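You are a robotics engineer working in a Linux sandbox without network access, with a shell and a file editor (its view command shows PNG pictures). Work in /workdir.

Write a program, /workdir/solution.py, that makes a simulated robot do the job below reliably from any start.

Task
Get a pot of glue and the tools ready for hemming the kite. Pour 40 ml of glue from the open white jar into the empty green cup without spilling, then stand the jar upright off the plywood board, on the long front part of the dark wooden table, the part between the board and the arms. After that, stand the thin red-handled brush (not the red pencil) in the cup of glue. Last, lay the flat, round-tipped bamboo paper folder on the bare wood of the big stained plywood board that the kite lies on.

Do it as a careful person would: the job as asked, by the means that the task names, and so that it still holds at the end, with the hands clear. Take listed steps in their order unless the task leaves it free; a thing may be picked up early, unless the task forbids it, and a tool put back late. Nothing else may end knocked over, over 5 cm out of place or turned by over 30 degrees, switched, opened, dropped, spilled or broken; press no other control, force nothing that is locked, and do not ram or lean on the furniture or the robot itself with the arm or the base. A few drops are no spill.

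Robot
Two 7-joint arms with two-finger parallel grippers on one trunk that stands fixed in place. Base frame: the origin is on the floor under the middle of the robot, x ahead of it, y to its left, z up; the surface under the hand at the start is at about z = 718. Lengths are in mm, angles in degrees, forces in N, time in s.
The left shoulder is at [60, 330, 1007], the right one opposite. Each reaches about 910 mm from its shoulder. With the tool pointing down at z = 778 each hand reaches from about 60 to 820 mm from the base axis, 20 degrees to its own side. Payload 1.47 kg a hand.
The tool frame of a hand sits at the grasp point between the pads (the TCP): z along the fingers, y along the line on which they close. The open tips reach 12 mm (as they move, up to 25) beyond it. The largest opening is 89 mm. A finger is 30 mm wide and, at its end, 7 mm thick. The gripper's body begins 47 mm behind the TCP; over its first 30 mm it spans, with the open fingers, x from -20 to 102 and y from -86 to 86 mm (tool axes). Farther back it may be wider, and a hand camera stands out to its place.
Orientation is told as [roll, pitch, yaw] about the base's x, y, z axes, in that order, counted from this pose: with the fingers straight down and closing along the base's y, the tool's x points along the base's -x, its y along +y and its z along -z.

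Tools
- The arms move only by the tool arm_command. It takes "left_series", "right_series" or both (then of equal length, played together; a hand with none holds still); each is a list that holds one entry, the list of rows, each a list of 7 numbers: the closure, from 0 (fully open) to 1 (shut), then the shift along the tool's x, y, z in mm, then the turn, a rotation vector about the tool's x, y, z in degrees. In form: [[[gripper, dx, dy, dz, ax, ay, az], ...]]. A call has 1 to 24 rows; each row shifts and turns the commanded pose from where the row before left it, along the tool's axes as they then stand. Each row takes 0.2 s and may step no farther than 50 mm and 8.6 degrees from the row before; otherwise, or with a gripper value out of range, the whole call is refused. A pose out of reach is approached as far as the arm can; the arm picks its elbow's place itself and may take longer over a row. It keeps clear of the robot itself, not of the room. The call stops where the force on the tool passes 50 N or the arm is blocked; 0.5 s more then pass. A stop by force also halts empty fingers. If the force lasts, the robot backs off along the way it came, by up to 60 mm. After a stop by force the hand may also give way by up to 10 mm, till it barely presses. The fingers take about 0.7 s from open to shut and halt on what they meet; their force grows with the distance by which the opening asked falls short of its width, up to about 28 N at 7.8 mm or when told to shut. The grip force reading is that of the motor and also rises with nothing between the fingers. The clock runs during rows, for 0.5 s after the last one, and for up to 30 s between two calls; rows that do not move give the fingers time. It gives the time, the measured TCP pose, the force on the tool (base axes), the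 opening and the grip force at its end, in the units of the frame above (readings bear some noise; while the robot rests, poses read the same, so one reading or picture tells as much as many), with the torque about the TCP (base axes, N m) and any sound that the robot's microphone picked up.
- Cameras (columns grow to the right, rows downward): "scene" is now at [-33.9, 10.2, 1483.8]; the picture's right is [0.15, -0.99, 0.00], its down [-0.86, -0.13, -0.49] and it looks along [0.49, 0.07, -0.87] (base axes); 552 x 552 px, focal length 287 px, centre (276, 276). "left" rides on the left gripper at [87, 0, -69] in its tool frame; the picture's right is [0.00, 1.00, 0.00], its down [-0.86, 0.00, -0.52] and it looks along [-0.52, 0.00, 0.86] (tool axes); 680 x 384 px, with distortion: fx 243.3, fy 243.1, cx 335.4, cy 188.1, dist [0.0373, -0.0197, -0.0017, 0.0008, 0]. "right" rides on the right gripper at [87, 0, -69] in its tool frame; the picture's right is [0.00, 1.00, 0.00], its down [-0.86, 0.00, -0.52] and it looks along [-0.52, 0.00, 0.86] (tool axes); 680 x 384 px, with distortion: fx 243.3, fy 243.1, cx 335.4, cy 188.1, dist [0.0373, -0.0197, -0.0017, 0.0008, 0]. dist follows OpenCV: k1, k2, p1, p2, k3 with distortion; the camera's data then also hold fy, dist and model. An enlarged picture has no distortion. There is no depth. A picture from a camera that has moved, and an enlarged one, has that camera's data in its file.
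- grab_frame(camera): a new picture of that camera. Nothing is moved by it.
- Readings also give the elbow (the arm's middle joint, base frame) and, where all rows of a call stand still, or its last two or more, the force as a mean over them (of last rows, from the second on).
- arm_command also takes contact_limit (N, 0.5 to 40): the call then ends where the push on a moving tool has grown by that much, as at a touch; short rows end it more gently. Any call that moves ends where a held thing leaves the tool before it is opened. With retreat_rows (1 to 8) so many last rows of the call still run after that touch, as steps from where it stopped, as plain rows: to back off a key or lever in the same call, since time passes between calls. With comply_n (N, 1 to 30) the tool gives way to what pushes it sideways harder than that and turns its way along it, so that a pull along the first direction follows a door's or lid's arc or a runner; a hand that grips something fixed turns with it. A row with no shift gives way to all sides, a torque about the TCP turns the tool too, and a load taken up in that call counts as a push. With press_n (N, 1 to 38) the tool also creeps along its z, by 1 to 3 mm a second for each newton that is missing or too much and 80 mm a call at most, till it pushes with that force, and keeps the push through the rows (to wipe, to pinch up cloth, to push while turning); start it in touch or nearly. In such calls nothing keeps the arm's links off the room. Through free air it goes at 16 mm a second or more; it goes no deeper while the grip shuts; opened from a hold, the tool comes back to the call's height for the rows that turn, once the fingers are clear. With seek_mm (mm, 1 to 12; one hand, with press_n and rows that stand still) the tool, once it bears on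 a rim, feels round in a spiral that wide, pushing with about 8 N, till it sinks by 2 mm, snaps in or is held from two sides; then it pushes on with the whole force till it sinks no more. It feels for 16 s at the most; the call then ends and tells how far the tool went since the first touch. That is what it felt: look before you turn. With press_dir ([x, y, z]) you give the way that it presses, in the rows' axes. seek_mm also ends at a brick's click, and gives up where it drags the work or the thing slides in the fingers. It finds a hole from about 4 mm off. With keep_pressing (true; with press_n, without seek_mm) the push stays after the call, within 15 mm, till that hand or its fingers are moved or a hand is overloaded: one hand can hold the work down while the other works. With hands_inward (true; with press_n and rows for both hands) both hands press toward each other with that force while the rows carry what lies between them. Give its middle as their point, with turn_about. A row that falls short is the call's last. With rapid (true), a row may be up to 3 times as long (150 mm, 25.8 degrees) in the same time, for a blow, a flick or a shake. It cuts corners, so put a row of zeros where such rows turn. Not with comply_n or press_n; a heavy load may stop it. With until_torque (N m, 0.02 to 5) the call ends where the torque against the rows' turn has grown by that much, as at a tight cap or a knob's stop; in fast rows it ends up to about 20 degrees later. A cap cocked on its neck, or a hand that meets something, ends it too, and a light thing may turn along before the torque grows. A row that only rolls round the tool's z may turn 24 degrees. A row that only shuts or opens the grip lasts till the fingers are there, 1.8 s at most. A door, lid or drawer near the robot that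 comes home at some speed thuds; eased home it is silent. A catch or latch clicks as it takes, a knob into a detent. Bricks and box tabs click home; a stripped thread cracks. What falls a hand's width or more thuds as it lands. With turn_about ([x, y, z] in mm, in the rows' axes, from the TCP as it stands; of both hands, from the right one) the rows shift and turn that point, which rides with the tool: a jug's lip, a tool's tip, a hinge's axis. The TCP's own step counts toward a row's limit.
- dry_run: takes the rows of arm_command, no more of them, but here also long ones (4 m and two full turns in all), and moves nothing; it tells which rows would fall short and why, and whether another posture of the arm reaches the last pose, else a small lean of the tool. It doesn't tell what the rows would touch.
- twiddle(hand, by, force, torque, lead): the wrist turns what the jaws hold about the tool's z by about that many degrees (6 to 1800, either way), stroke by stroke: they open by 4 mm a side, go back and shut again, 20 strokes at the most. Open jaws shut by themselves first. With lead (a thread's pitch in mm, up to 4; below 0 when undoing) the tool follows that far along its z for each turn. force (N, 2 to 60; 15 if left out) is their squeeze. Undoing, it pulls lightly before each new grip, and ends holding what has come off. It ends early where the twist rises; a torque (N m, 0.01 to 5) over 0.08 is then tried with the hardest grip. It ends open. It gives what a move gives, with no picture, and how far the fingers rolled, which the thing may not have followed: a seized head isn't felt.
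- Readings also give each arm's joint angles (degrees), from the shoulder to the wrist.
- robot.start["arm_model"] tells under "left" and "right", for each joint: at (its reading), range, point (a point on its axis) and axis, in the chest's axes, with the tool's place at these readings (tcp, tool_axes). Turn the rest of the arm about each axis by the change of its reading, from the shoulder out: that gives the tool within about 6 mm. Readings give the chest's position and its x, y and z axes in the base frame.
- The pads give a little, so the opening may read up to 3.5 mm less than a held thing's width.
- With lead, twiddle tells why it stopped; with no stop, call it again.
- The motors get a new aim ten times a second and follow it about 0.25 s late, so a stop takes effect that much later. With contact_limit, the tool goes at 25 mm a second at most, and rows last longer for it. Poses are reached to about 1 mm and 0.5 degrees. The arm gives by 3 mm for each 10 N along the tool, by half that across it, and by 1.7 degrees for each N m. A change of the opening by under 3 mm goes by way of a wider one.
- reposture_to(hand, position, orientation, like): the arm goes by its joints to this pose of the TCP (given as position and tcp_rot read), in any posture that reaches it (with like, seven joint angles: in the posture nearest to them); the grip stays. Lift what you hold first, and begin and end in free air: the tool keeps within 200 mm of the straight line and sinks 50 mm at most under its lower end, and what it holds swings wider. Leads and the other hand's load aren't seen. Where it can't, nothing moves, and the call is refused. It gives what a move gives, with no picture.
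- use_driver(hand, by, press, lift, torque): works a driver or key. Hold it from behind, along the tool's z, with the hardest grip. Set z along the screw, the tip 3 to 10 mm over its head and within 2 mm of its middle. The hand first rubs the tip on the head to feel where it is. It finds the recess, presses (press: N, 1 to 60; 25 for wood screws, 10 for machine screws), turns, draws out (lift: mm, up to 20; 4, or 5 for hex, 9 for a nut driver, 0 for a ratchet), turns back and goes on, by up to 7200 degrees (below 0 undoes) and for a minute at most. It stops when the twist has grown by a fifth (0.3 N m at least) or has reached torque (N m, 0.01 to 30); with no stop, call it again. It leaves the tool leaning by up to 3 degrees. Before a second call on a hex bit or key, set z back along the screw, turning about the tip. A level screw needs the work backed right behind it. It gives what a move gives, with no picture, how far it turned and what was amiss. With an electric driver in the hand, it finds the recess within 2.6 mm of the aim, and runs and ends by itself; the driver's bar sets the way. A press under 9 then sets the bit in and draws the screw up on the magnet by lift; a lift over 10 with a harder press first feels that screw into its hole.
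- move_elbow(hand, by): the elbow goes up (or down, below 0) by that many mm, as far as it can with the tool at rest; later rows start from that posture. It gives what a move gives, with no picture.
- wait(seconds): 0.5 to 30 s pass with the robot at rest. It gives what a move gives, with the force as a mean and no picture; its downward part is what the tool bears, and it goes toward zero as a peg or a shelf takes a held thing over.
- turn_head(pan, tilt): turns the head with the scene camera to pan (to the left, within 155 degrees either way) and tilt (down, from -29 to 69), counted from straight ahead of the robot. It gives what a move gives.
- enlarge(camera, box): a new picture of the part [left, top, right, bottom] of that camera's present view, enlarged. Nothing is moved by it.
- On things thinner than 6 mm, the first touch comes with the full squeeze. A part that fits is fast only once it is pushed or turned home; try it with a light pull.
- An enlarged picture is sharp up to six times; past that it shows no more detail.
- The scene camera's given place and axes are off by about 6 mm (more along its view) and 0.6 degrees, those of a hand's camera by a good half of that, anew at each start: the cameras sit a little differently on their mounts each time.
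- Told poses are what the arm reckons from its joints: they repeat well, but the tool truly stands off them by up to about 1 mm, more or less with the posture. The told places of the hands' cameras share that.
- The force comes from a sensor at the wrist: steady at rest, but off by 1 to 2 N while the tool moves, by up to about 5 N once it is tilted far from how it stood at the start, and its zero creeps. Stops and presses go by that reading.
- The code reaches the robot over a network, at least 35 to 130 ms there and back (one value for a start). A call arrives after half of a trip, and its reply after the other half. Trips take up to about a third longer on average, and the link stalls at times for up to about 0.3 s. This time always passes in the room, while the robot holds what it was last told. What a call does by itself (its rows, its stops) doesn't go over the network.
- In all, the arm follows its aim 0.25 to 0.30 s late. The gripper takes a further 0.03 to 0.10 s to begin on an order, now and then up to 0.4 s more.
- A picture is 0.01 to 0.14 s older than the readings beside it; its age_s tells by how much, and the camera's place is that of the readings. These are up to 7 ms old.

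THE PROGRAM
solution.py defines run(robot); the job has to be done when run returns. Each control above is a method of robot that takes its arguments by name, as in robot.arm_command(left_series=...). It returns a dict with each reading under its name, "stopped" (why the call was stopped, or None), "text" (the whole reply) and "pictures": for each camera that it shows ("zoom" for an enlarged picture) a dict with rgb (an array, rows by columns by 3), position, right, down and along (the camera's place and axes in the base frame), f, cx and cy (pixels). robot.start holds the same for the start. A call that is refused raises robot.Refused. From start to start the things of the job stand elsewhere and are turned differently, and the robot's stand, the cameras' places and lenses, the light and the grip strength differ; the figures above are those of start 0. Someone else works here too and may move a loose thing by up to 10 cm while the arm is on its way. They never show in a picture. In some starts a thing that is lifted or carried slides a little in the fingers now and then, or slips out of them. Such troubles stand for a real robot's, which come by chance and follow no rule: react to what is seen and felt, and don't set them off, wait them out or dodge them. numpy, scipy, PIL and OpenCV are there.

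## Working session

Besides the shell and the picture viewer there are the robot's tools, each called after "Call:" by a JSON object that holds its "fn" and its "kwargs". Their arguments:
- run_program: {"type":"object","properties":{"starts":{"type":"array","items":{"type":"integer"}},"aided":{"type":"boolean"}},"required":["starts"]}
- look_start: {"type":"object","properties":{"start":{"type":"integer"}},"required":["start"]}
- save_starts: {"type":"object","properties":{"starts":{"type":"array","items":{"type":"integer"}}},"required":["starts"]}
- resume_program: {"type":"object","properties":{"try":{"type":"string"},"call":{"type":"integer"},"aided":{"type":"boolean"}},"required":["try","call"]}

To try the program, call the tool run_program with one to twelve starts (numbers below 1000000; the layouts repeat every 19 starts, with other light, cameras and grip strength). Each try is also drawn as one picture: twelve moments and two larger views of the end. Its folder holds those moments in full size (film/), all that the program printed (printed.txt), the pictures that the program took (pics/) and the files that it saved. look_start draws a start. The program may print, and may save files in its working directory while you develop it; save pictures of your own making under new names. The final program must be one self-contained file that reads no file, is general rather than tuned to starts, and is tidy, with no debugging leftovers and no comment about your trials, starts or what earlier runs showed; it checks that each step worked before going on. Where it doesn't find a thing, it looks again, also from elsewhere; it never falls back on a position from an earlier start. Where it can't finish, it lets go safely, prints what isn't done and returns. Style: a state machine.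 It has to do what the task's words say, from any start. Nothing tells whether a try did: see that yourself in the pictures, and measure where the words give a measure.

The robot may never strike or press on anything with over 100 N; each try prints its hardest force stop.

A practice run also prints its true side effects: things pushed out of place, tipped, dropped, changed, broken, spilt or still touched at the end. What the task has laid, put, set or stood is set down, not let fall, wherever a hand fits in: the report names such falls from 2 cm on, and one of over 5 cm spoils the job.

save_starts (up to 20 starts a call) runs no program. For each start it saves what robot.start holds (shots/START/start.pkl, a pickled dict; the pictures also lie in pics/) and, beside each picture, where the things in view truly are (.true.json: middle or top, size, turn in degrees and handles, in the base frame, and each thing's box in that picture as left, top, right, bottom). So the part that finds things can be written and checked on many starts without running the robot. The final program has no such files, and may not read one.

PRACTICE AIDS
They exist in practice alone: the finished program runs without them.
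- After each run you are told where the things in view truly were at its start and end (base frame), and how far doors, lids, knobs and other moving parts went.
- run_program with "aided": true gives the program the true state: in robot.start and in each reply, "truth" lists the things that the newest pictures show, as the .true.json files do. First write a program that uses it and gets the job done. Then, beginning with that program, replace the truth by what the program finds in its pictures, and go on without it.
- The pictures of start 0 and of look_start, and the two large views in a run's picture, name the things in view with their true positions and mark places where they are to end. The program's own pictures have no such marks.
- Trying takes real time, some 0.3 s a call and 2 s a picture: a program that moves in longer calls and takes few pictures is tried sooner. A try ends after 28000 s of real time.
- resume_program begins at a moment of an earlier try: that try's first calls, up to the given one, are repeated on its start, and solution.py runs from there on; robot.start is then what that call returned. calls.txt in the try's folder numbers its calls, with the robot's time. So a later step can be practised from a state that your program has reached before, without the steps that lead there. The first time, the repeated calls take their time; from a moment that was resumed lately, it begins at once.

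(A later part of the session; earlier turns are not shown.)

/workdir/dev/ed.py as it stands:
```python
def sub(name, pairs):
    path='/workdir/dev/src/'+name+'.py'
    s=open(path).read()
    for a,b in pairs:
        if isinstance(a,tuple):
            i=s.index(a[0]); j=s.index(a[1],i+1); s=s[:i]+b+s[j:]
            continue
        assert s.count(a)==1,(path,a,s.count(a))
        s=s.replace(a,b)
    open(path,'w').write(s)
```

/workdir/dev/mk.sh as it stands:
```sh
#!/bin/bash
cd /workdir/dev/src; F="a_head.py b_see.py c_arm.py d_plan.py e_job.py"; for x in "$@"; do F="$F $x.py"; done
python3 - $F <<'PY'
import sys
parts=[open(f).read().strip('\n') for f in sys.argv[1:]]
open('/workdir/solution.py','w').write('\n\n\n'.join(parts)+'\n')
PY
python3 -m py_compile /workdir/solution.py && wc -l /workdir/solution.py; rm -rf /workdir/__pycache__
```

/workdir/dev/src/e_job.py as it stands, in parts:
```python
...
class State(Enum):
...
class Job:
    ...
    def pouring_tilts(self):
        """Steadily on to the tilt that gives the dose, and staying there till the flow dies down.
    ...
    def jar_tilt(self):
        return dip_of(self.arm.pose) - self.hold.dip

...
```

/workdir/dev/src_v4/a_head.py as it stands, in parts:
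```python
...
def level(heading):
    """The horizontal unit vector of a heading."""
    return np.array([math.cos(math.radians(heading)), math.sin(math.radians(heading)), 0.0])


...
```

Call:
{"fn": "run_program", "kwargs": {"starts": [101,102,103,104,107,108], "aided": true}}

```text
start 101: the program ran to its end; ended at 63 s after 69 calls; force stops 0; side effects: spilled 40 ml or g; glue jar is still touched; something was spilt; picture: runs/025_start101/film.png
truly, at the start (base frame, mm): glue jar middle [817.0, -104.0, 766.0], turned -58.0 degrees; rinse cup middle [474.0, -81.0, 761.0], turned 92.0 degrees; bench front leaf top [375.0, -3.0, 718.0], turned -90.0 degrees; glue brush middle [678.0, -75.0, 723.0], turned -83.0 degrees; bamboo paper folder middle [322.0, -359.0, 721.0], turned -144.0 degrees; plywood work board top [910.0, -280.0, 720.0], turned -90.0 degrees
truly, at the end (base frame, mm): glue jar middle [506.0, -199.0, 888.0], turned -1.0 degrees; rinse cup middle [474.0, -81.0, 761.0], turned 92.0 degrees; bench front leaf top [375.0, -3.0, 718.0], turned -90.0 degrees; glue brush middle [678.0, -75.0, 723.0], turned -83.0 degrees; bamboo paper folder middle [322.0, -359.0, 721.0], turned -144.0 degrees; plywood work board top [910.0, -280.0, 720.0], turned -90.0 degrees; paper offcut middle [552.0, -320.0, 719.0], its own corners [[532.0, -307.0, 723.0], [535.0, -344.0, 719.0], [567.0, -355.0, 718.0], [568.0, -296.0, 718.0]], 100% lying open; paper offcut middle [522.0, -353.0, 719.0], its own corners [[500.0, -323.0, 718.0], [469.0, -346.0, 718.0], [558.0, -386.0, 718.0], [555.0, -353.0, 718.0]], 100% lying open; paper offcut middle [490.0, -387.0, 720.0], its own corners [[468.0, -348.0, 718.0], [478.0, -400.0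, 722.0], [507.0, -430.0, 718.0], [499.0, -326.0, 718.0]], 100% lying open; paper scrap middle [713.0, -167.0, 721.0], its own corners [[700.0, -163.0, 720.0], [715.0, -180.0, 720.0], [724.0, -174.0, 720.0], [712.0, -153.0, 720.0]], 100% lying open; paper offcut middle [547.0, -414.0, 720.0], its own corners [[542.0, -389.0, 718.0], [533.0, -430.0, 718.0], [558.0, -423.0, 720.0], [559.0, -403.0, 718.0]], 100% lying open; paper offcut middle [523.0, -435.0, 720.0], its own corners [[502.0, -427.0, 719.0], [507.0, -437.0, 719.0], [545.0, -450.0, 718.0], [531.0, -428.0, 718.0]], 100% lying open; paper offcut middle [485.0, -458.0, 720.0], its own corners [[449.0, -444.0, 718.0], [460.0, -470.0, 718.0], [494.0, -473.0, 721.0], [518.0, -445.0, 718.0]], 100% lying open; line spool middle [505.0, -528.0, 738.0], turned -70.0 degrees; small open bag middle [505.0, -528.0, 734.0]; clothes peg middle [495.0, 540.0, 723.0], turned -70.0 degrees
END t 62.9

start 102: the program ran to its end; ended at 65 s after 69 calls; force stops 0; side effects: spilled 39 ml or g; glue jar is still touched; something was spilt; picture: runs/025_start102/film.png
truly, at the start (base frame, mm): glue jar middle [794.0, -37.0, 766.0], turned 76.0 degrees; rinse cup middle [366.0, -5.0, 761.0], turned 159.0 degrees; bench front leaf top [375.0, 47.0, 718.0], turned -90.0 degrees; glue brush middle [656.0, -344.0, 723.0], turned -40.0 degrees; bamboo paper folder middle [264.0, -219.0, 721.0], turned -37.0 degrees; plywood work board top [910.0, -230.0, 720.0], turned -90.0 degrees; paper offcut middle [490.0, -337.0, 720.0], its own corners [[468.0, -298.0, 718.0], [478.0, -350.0, 722.0], [507.0, -380.0, 718.0], [499.0, -276.0, 718.0]], 100% lying open; paper offcut middle [522.0, -303.0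, 719.0], its own corners [[500.0, -273.0, 718.0], [469.0, -296.0, 718.0], [558.0, -336.0, 718.0], [555.0, -303.0, 718.0]], 100% lying open; paper offcut middle [552.0, -270.0, 719.0], its own corners [[532.0, -257.0, 723.0], [535.0, -294.0, 719.0], [567.0, -305.0, 718.0], [568.0, -246.0, 718.0]], 100% lying open; paper offcut middle [485.0, -408.0, 720.0], its own corners [[449.0, -394.0, 718.0], [460.0, -420.0, 718.0], [494.0, -423.0, 721.0], [518.0, -395.0, 718.0]], 100% lying open; paper offcut middle [523.0, -385.0, 720.0], its own corners [[502.0, -377.0, 719.0], [507.0, -387.0, 719.0], [545.0, -400.0, 718.0], [531.0, -378.0, 718.0]], 100% lying open; paper offcut middle [547.0, -364.0, 720.0], its own corners [[542.0, -339.0, 718.0], [533.0, -380.0, 718.0], [558.0, -373.0, 720.0], [559.0, -353.0, 718.0]], 100% lying open; line spool middle [505.0, -478.0, 738.0], turned -70.0 degrees; small open bag middle [505.0, -478.0, 734.0]
truly, at the end (base frame, mm): glue jar middle [429.0, -109.0, 887.0], turned 141.0 degrees; rinse cup middle [366.0, -5.0, 761.0], turned 159.0 degrees; bench front leaf top [375.0, 47.0, 718.0], turned -90.0 degrees; glue brush middle [656.0, -344.0, 723.0], turned -40.0 degrees; bamboo paper folder middle [264.0, -219.0, 721.0], turned -37.0 degrees; plywood work board top [910.0, -230.0, 720.0], turned -90.0 degrees; paper offcut middle [552.0, -270.0, 719.0], its own corners [[532.0, -257.0, 723.0], [535.0, -294.0, 719.0], [567.0, -305.0, 718.0], [568.0, -246.0, 718.0]], 100% lying open; paper offcut middle [522.0, -303.0, 719.0], its own corners [[500.0, -273.0, 718.0], [469.0, -296.0, 718.0], [558.0, -336.0, 718.0], [555.0, -303.0, 718.0]], 100% lying open; paper offcut middle [490.0, -337.0, 720.0], its own corners [[468.0, -298.0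, 718.0], [478.0, -350.0, 722.0], [507.0, -380.0, 718.0], [499.0, -276.0, 718.0]], 100% lying open; paper offcut middle [547.0, -364.0, 720.0], its own corners [[542.0, -339.0, 718.0], [533.0, -380.0, 718.0], [558.0, -373.0, 720.0], [559.0, -353.0, 718.0]], 100% lying open; paper scrap middle [713.0, -117.0, 721.0], its own corners [[700.0, -113.0, 720.0], [715.0, -130.0, 720.0], [724.0, -124.0, 720.0], [712.0, -103.0, 720.0]], 100% lying open; paper offcut middle [523.0, -385.0, 720.0], its own corners [[502.0, -377.0, 719.0], [507.0, -387.0, 719.0], [545.0, -400.0, 718.0], [531.0, -378.0, 718.0]], 100% lying open; paper offcut middle [485.0, -408.0, 720.0], its own corners [[449.0, -394.0, 718.0], [460.0, -420.0, 718.0], [494.0, -423.0, 721.0], [518.0, -395.0, 718.0]], 100% lying open; clothes peg middle [495.0, 590.0, 723.0], turned -70.0 degrees; thread spool middle [485.0, 520.0, 739.0], turned -90.0 degrees; line spool middle [505.0, -478.0, 738.0], turned -70.0 degrees
END t 64.8

start 103: the program ran to its end; ended at 61 s after 69 calls; force stops 0; side effects: spilled 35 ml or g; glue jar is still touched; something was spilt; picture: runs/025_start103/film.png
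truly, at the start (base frame, mm): glue jar middle [769.0, -28.0, 766.0], turned 46.0 degrees; rinse cup middle [501.0, -2.0, 761.0], turned -142.0 degrees; bench front leaf top [375.0, 47.0, 718.0], turned -90.0 degrees; glue brush middle [659.0, -314.0, 723.0], turned 91.0 degrees; bamboo paper folder middle [441.0, -195.0, 721.0], turned -107.0 degrees; plywood work board top [910.0, -230.0, 720.0], turned -90.0 degrees; paper offcut middle [490.0, -337.0, 720.0], its own corners [[468.0, -298.0, 718.0], [478.0, -350.0, 722.0], [507.0, -380.0, 718.0], [499.0, -276.0, 718.0]], 100% lying open; paper offcut middle [522.0, -303.0, 719.0], its own corners [[500.0, -273.0, 718.0], [469.0, -296.0, 718.0], [558.0, -336.0, 718.0], [555.0, -303.0, 718.0]], 100% lying open; paper offcut middle [485.0, -408.0, 720.0], its own corners [[449.0, -394.0, 718.0], [460.0, -420.0, 718.0], [494.0, -423.0, 721.0], [518.0, -395.0, 718.0]], 100% lying open; paper offcut middle [552.0, -270.0, 719.0], its own corners [[532.0, -257.0, 723.0], [535.0, -294.0, 719.0], [567.0, -305.0, 718.0], [568.0, -246.0, 718.0]], 100% lying open; paper offcut middle [523.0, -385.0, 720.0], its own corners [[502.0, -377.0, 719.0], [507.0, -387.0, 719.0], [545.0, -400.0, 718.0], [531.0, -378.0, 718.0]], 100% lying open; paper offcut middle [547.0, -364.0, 720.0], its own corners [[542.0, -339.0, 718.0], [533.0, -380.0, 718.0], [558.0, -373.0, 720.0], [559.0, -353.0, 718.0]], 100% lying open; line spool middle [505.0, -478.0, 738.0], turned -70.0 degrees; small open bag middle [505.0, -478.0, 734.0]
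truly, at the end (base frame, mm): glue jar middle [545.0, -116.0, 885.0], turned 107.0 degrees; rinse cup middle [501.0, -2.0, 761.0], turned -142.0 degrees; bench front leaf top [375.0, 47.0, 718.0], turned -90.0 degrees; glue brush middle [659.0, -314.0, 723.0], turned 91.0 degrees; bamboo paper folder middle [441.0, -195.0, 721.0], turned -107.0 degrees; paper offcut middle [552.0, -270.0, 719.0], its own corners [[532.0, -257.0, 723.0], [535.0, -294.0, 719.0], [567.0, -305.0, 718.0], [568.0, -246.0, 718.0]], 100% lying open; paper scrap middle [713.0, -117.0, 721.0], its own corners [[700.0, -113.0, 720.0], [715.0, -130.0, 720.0], [724.0, -124.0, 720.0], [712.0, -103.0, 720.0]], 100% lying open; paper offcut middle [522.0, -303.0, 719.0], its own corners [[500.0, -273.0, 718.0], [469.0, -296.0, 718.0], [558.0, -336.0, 718.0], [555.0, -303.0, 718.0]], 100% lying open; paper offcut middle [490.0, -337.0, 720.0], its own corners [[468.0, -298.0, 718.0], [478.0, -350.0, 722.0], [507.0, -380.0, 718.0], [499.0, -276.0, 718.0]], 100% lying open; paper offcut middle [547.0, -364.0, 720.0], its own corners [[542.0, -339.0, 718.0], [533.0, -380.0, 718.0], [558.0, -373.0, 720.0], [559.0, -353.0, 718.0]], 100% lying open; paper offcut middle [523.0, -385.0, 720.0], its own corners [[502.0, -377.0, 719.0], [507.0, -387.0, 719.0], [545.0, -400.0, 718.0], [531.0, -378.0, 718.0]], 100% lying open; paper offcut middle [485.0, -408.0, 720.0], its own corners [[449.0, -394.0, 718.0], [460.0, -420.0, 718.0], [494.0, -423.0, 721.0], [518.0, -395.0, 718.0]], 100% lying open; clothes peg middle [495.0, 590.0, 723.0], turned -70.0 degrees; thread spool middle [485.0, 520.0, 739.0], turned -90.0 degrees; line spool middle [505.0, -478.0, 738.0], turned -70.0 degrees; small open bag middle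 [505.0, -478.0, 734.0]
END t 60.7

start 104: the program ran to its end; ended at 65 s after 69 calls; force stops 0; side effects: spilled 40 ml or g; glue jar is still touched; something was spilt; picture: runs/025_start104/film.png
truly, at the start (base frame, mm): glue jar middle [786.0, 0.0, 766.0], turned 16.0 degrees; rinse cup middle [525.0, 17.0, 761.0], turned -53.0 degrees; bench front leaf top [375.0, 47.0, 718.0], turned -90.0 degrees; glue brush middle [649.0, -291.0, 723.0], turned 124.0 degrees; bamboo paper folder middle [311.0, -230.0, 721.0], turned -170.0 degrees; plywood work board top [910.0, -230.0, 720.0], turned -90.0 degrees; paper offcut middle [490.0, -337.0, 720.0], its own corners [[468.0, -298.0, 718.0], [478.0, -350.0, 722.0], [507.0, -380.0, 718.0], [499.0, -276.0, 718.0]], 100% lying open; paper offcut middle [522.0, -303.0, 719.0], its own corners [[500.0, -273.0, 718.0], [469.0, -296.0, 718.0], [558.0, -336.0, 718.0], [555.0, -303.0, 718.0]], 100% lying open; paper offcut middle [485.0, -408.0, 720.0], its own corners [[449.0, -394.0, 718.0], [460.0, -420.0, 718.0], [494.0, -423.0, 721.0], [518.0, -395.0, 718.0]], 100% lying open; paper offcut middle [552.0, -270.0, 719.0], its own corners [[532.0, -257.0, 723.0], [535.0, -294.0, 719.0], [567.0, -305.0, 718.0], [568.0, -246.0, 718.0]], 100% lying open; paper offcut middle [523.0, -385.0, 720.0], its own corners [[502.0, -377.0, 719.0], [507.0, -387.0, 719.0], [545.0, -400.0, 718.0], [531.0, -378.0, 718.0]], 100% lying open; paper offcut middle [547.0, -364.0, 720.0], its own corners [[542.0, -339.0, 718.0], [533.0, -380.0, 718.0], [558.0, -373.0, 720.0], [559.0, -353.0, 718.0]], 100% lying open; line spool middle [505.0, -478.0, 738.0], turned -70.0 degrees; small open bag middle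 [505.0, -478.0, 734.0]
truly, at the end (base frame, mm): glue jar middle [570.0, -97.0, 889.0], turned 64.0 degrees; rinse cup middle [525.0, 17.0, 761.0], turned -53.0 degrees; bench front leaf top [375.0, 47.0, 718.0], turned -90.0 degrees; glue brush middle [649.0, -291.0, 723.0], turned 124.0 degrees; bamboo paper folder middle [311.0, -230.0, 721.0], turned -170.0 degrees; paper offcut middle [552.0, -270.0, 719.0], its own corners [[532.0, -257.0, 723.0], [535.0, -294.0, 719.0], [567.0, -305.0, 718.0], [568.0, -246.0, 718.0]], 100% lying open; paper offcut middle [522.0, -303.0, 719.0], its own corners [[500.0, -273.0, 718.0], [469.0, -296.0, 718.0], [558.0, -336.0, 718.0], [555.0, -303.0, 718.0]], 100% lying open; paper offcut middle [490.0, -337.0, 720.0], its own corners [[468.0, -298.0, 718.0], [478.0, -350.0, 722.0], [507.0, -380.0, 718.0], [499.0, -276.0, 718.0]], 100% lying open; paper offcut middle [547.0, -364.0, 720.0], its own corners [[542.0, -339.0, 718.0], [533.0, -380.0, 718.0], [558.0, -373.0, 720.0], [559.0, -353.0, 718.0]], 100% lying open; paper offcut middle [523.0, -385.0, 720.0], its own corners [[502.0, -377.0, 719.0], [507.0, -387.0, 719.0], [545.0, -400.0, 718.0], [531.0, -378.0, 718.0]], 100% lying open; paper offcut middle [485.0, -408.0, 720.0], its own corners [[449.0, -394.0, 718.0], [460.0, -420.0, 718.0], [494.0, -423.0, 721.0], [518.0, -395.0, 718.0]], 100% lying open; glue jar cap middle [903.0, -73.0, 727.0], turned -90.0 degrees; clothes peg middle [495.0, 590.0, 723.0], turned -70.0 degrees; thread spool middle [485.0, 520.0, 739.0], turned -90.0 degrees; clothes peg middle [570.0, 600.0, 723.0], turned -20.0 degrees; line spool middle [505.0, -478.0, 738.0], turned -70.0 degrees
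END t 65.0

start 107: the program ran to its end; ended at 64 s after 69 calls; force stops 0; side effects: spilled 40 ml or g; glue jar is still touched; something was spilt; picture: runs/025_start107/film.png
truly, at the start (base frame, mm): glue jar middle [659.0, -72.0, 766.0], turned 4.0 degrees; rinse cup middle [546.0, -3.0, 761.0], turned 172.0 degrees; bench front leaf top [375.0, 47.0, 718.0], turned -90.0 degrees; glue brush middle [645.0, -303.0, 723.0], turned 79.0 degrees; bamboo paper folder middle [438.0, -130.0, 721.0], turned 151.0 degrees; plywood work board top [910.0, -230.0, 720.0], turned -90.0 degrees; paper offcut middle [490.0, -337.0, 720.0], its own corners [[468.0, -298.0, 718.0], [478.0, -350.0, 722.0], [507.0, -380.0, 718.0], [499.0, -276.0, 718.0]], 100% lying open; paper offcut middle [522.0, -303.0, 719.0], its own corners [[500.0, -273.0, 718.0], [469.0, -296.0, 718.0], [558.0, -336.0, 718.0], [555.0, -303.0, 718.0]], 100% lying open; paper offcut middle [552.0, -270.0, 719.0], its own corners [[532.0, -257.0, 723.0], [535.0, -294.0, 719.0], [567.0, -305.0, 718.0], [568.0, -246.0, 718.0]], 100% lying open; paper offcut middle [485.0, -408.0, 720.0], its own corners [[449.0, -394.0, 718.0], [460.0, -420.0, 718.0], [494.0, -423.0, 721.0], [518.0, -395.0, 718.0]], 100% lying open; paper offcut middle [523.0, -385.0, 720.0], its own corners [[502.0, -377.0, 719.0], [507.0, -387.0, 719.0], [545.0, -400.0, 718.0], [531.0, -378.0, 718.0]], 100% lying open; paper offcut middle [547.0, -364.0, 720.0], its own corners [[542.0, -339.0, 718.0], [533.0, -380.0, 718.0], [558.0, -373.0, 720.0], [559.0, -353.0, 718.0]], 100% lying open
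truly, at the end (base frame, mm): glue jar middle [588.0, -119.0, 887.0], turned 60.0 degrees; rinse cup middle [546.0, -3.0, 761.0], turned 172.0 degrees; bench front leaf top [375.0, 47.0, 718.0], turned -90.0 degrees; glue brush middle [645.0, -303.0, 723.0], turned 79.0 degrees; bamboo paper folder middle [438.0, -130.0, 721.0], turned 151.0 degrees; paper offcut middle [552.0, -270.0, 719.0], its own corners [[532.0, -257.0, 723.0], [535.0, -294.0, 719.0], [567.0, -305.0, 718.0], [568.0, -246.0, 718.0]], 100% lying open; paper offcut middle [522.0, -303.0, 719.0], its own corners [[500.0, -273.0, 718.0], [469.0, -296.0, 718.0], [558.0, -336.0, 718.0], [555.0, -303.0, 718.0]], 100% lying open; paper offcut middle [490.0, -337.0, 720.0], its own corners [[468.0, -298.0, 718.0], [478.0, -350.0, 722.0], [507.0, -380.0, 718.0], [499.0, -276.0, 718.0]], 100% lying open; paper offcut middle [547.0, -364.0, 720.0], its own corners [[542.0, -339.0, 718.0], [533.0, -380.0, 718.0], [558.0, -373.0, 720.0], [559.0, -353.0, 718.0]], 100% lying open; paper offcut middle [523.0, -385.0, 720.0], its own corners [[502.0, -377.0, 719.0], [507.0, -387.0, 719.0], [545.0, -400.0, 718.0], [531.0, -378.0, 718.0]], 100% lying open; paper offcut middle [485.0, -408.0, 720.0], its own corners [[449.0, -394.0, 718.0], [460.0, -420.0, 718.0], [494.0, -423.0, 721.0], [518.0, -395.0, 718.0]], 100% lying open; glue jar cap middle [903.0, -73.0, 727.0], turned -90.0 degrees; clothes peg middle [495.0, 590.0, 723.0], turned -70.0 degrees; thread spool middle [485.0, 520.0, 739.0], turned -90.0 degrees; line spool middle [505.0, -478.0, 738.0], turned -70.0 degrees; small open bag middle [505.0, -478.0, 734.0]
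END t 64.2

start 108: the program ran to its end; ended at 60 s after 69 calls; force stops 0; side effects: spilled 37 ml or g; glue jar is still touched; something was spilt; picture: runs/025_start108/film.png
truly, at the start (base frame, mm): glue jar middle [817.0, -54.0, 766.0], turned -58.0 degrees; rinse cup middle [519.0, -26.0, 761.0], turned 38.0 degrees; bench front leaf top [375.0, 47.0, 718.0], turned -90.0 degrees; glue brush middle [636.0, -218.0, 723.0], turned -79.0 degrees; bamboo paper folder middle [344.0, -85.0, 721.0], turned 57.0 degrees; plywood work board top [910.0, -230.0, 720.0], turned -90.0 degrees
truly, at the end (base frame, mm): glue jar middle [556.0, -143.0, 887.0], turned -1.0 degrees; rinse cup middle [519.0, -26.0, 761.0], turned 38.0 degrees; bench front leaf top [375.0, 47.0, 718.0], turned -90.0 degrees; glue brush middle [636.0, -218.0, 723.0], turned -79.0 degrees; bamboo paper folder middle [344.0, -85.0, 721.0], turned 57.0 degrees; plywood work board top [910.0, -230.0, 720.0], turned -90.0 degrees; paper offcut middle [552.0, -270.0, 719.0], its own corners [[532.0, -257.0, 723.0], [535.0, -294.0, 719.0], [567.0, -305.0, 718.0], [568.0, -246.0, 718.0]], 100% lying open; paper scrap middle [713.0, -117.0, 721.0], its own corners [[700.0, -113.0, 720.0], [715.0, -130.0, 720.0], [724.0, -124.0, 720.0], [712.0, -103.0, 720.0]], 100% lying open; paper offcut middle [522.0, -303.0, 719.0], its own corners [[500.0, -273.0, 718.0], [469.0, -296.0, 718.0], [558.0, -336.0, 718.0], [555.0, -303.0, 718.0]], 100% lying open; paper offcut middle [490.0, -337.0, 720.0], its own corners [[468.0, -298.0, 718.0], [478.0, -350.0, 722.0], [507.0, -380.0, 718.0], [499.0, -276.0, 718.0]], 100% lying open; paper offcut middle [547.0, -364.0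, 720.0], its own corners [[542.0, -339.0, 718.0], [533.0, -380.0, 718.0], [558.0, -373.0, 720.0], [559.0, -353.0, 718.0]], 100% lying open; paper offcut middle [523.0, -385.0, 720.0], its own corners [[502.0, -377.0, 719.0], [507.0, -387.0, 719.0], [545.0, -400.0, 718.0], [531.0, -378.0, 718.0]], 100% lying open; paper offcut middle [485.0, -408.0, 720.0], its own corners [[449.0, -394.0, 718.0], [460.0, -420.0, 718.0], [494.0, -423.0, 721.0], [518.0, -395.0, 718.0]], 100% lying open; line spool middle [505.0, -478.0, 738.0], turned -70.0 degrees; small open bag middle [505.0, -478.0, 734.0]; clothes peg middle [495.0, 590.0, 723.0], turned -70.0 degrees
END t 60.5
```

```bash
cd /workdir; for s in 101 102 103 104 107 108; do echo $s $(grep -E "^(POUR|CHECK_LEVEL) call" runs/025_start$s/dbg.txt | awk '{if(!t0)t0=$5; printf "%.1f ", $5-t0}') "| true dip" $(grep "^   jar" runs/025_start$s/dbg.txt | sed 's/.*, //; s/)//' | paste -sd' ') "| w" $(grep -m1 "^POUR call" runs/025_start$s/dbg.txt | sed 's/.* w //'); done; for d in runs/02[12]_start* runs/020_start*; do echo $d $(grep -E "^(POUR|CHECK_LEVEL) call" $d/dbg.txt | awk '{if(!t0)t0=$5; printf "%.1f ", $5-t0}'); done | head -20
```

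```text
101 0.0 3.7 5.2 6.9 8.4 10.0 11.5 13.0 14.2 15.3 16.5 | true dip 22 22 22 22 22 22 22 22 22 22 22 22 22 22 | w 66.0
102 0.0 3.8 5.5 7.1 8.7 10.4 12.0 13.6 14.9 16.1 17.3 | true dip 22 22 21 22 22 22 22 22 23 22 22 22 22 22 | w 66.4
103 0.0 3.5 4.8 6.3 7.6 9.1 10.5 11.9 12.9 13.9 14.9 | true dip 22 22 22 23 23 23 23 23 23 23 23 23 23 23 | w 66.9
104 0.0 3.8 5.4 7.1 8.7 10.3 12.0 13.6 14.8 16.0 17.3 | true dip 22 22 22 22 23 22 22 22 22 22 22 23 23 23 | w 66.4
107 0.0 3.8 5.5 7.1 8.8 10.4 12.1 13.7 15.0 16.2 17.5 | true dip 22 22 22 22 22 22 23 22 22 22 22 22 22 22 | w 65.3
108 0.0 3.7 5.1 6.6 8.0 9.4 10.9 12.3 13.3 14.4 15.4 | true dip 22 22 22 23 23 22 23 22 23 22 23 23 23 23 | w 66.4
runs/021_start1 0.0 5.7 11.3 18.1 25.0 31.2
runs/021_start11 0.0 5.3 10.9 17.5 24.4 30.4 36.4 42.5 48.5 54.8
runs/021_start12 0.0 5.7 11.6 18.4 25.3 31.7 38.3 44.7
runs/021_start13 0.0 5.1 10.4 17.2 23.4 29.4 35.6 41.8 48.1
runs/021_start4 0.0 5.3 10.7 17.5 24.1 30.4 37.4 43.4 49.5 55.5 61.5 67.7 74.0 80.2 86.5 92.7
runs/021_start5 0.0 5.8 11.5 18.4 25.2 31.6
runs/021_start6 0.0 5.2 10.8 17.4 24.2 30.4
runs/021_start7 0.0 5.3 10.9 17.7 24.3 30.5 36.5 42.6 48.6 54.8
runs/021_start8 0.0 5.1 10.6 17.3 23.9 30.1 36.4 42.5 48.7 55.0 61.3
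runs/021_start9 0.0 5.6 11.1 18.0 24.8 30.9 37.1 43.2 49.3 55.4 61.7 67.9 74.0
runs/022_start1
runs/022_start11
runs/022_start12
runs/022_start13
runs/022_start16
runs/022_start4
runs/022_start6
runs/022_start7
runs/022_start8
runs/022_start9
```

```bash
cd /workdir && python3 - <<'E'
import sys
sys.path.insert(0,'dev')
from ed import sub
sub('c_arm',[
('''    def call(self, control, **arguments):
        try:''','''    @property
    def time(self):
        return self.readings["time"]

    def call(self, control, **arguments):
        try:''')])
sub('a_head',[
('''ML_PER_DEGREE = 2.5
''','''ML_PER_DEGREE = 2.5
SECONDS_TO_FLOW, SECONDS_PER_TILT = 5.0, 1.55
''')])
sub('e_job',[
('''        return [*onset, *[self.dose_tilt] * 3]
''','''        return [*onset, self.dose_tilt, self.dose_tilt]
'''),
('''        """Go on to the next tilt, with an eye on the jar, the cup and the level."""
        tilt = self.tilts.pop(0)
        if self.jar_tilt() < 70:
''','''        """Go on to the next tilt, or keep the last one till its time is up; watch the jar, the cup and the level."""
        tilt = self.tilts.pop(0)
        if self.jar_tilt() < 70:
            self.pour_ends = self.link.time + SECONDS_TO_FLOW + SECONDS_PER_TILT * len(self.tilts)
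'''),
('''            self.tilts = []
        return State.POUR if''','''            self.tilts = []
        elif not self.tilts and self.link.time < self.pour_ends:
            self.tilts = [tilt]
        return State.POUR if'''),
('''        self.tilts = self.pouring_tilts()

    @property''','''        self.tilts, self.pour_ends = self.pouring_tilts(), 0.0

    @property'''),
])
E
dev/mk.sh z_log
```

```text
1720 /workdir/solution.py
```

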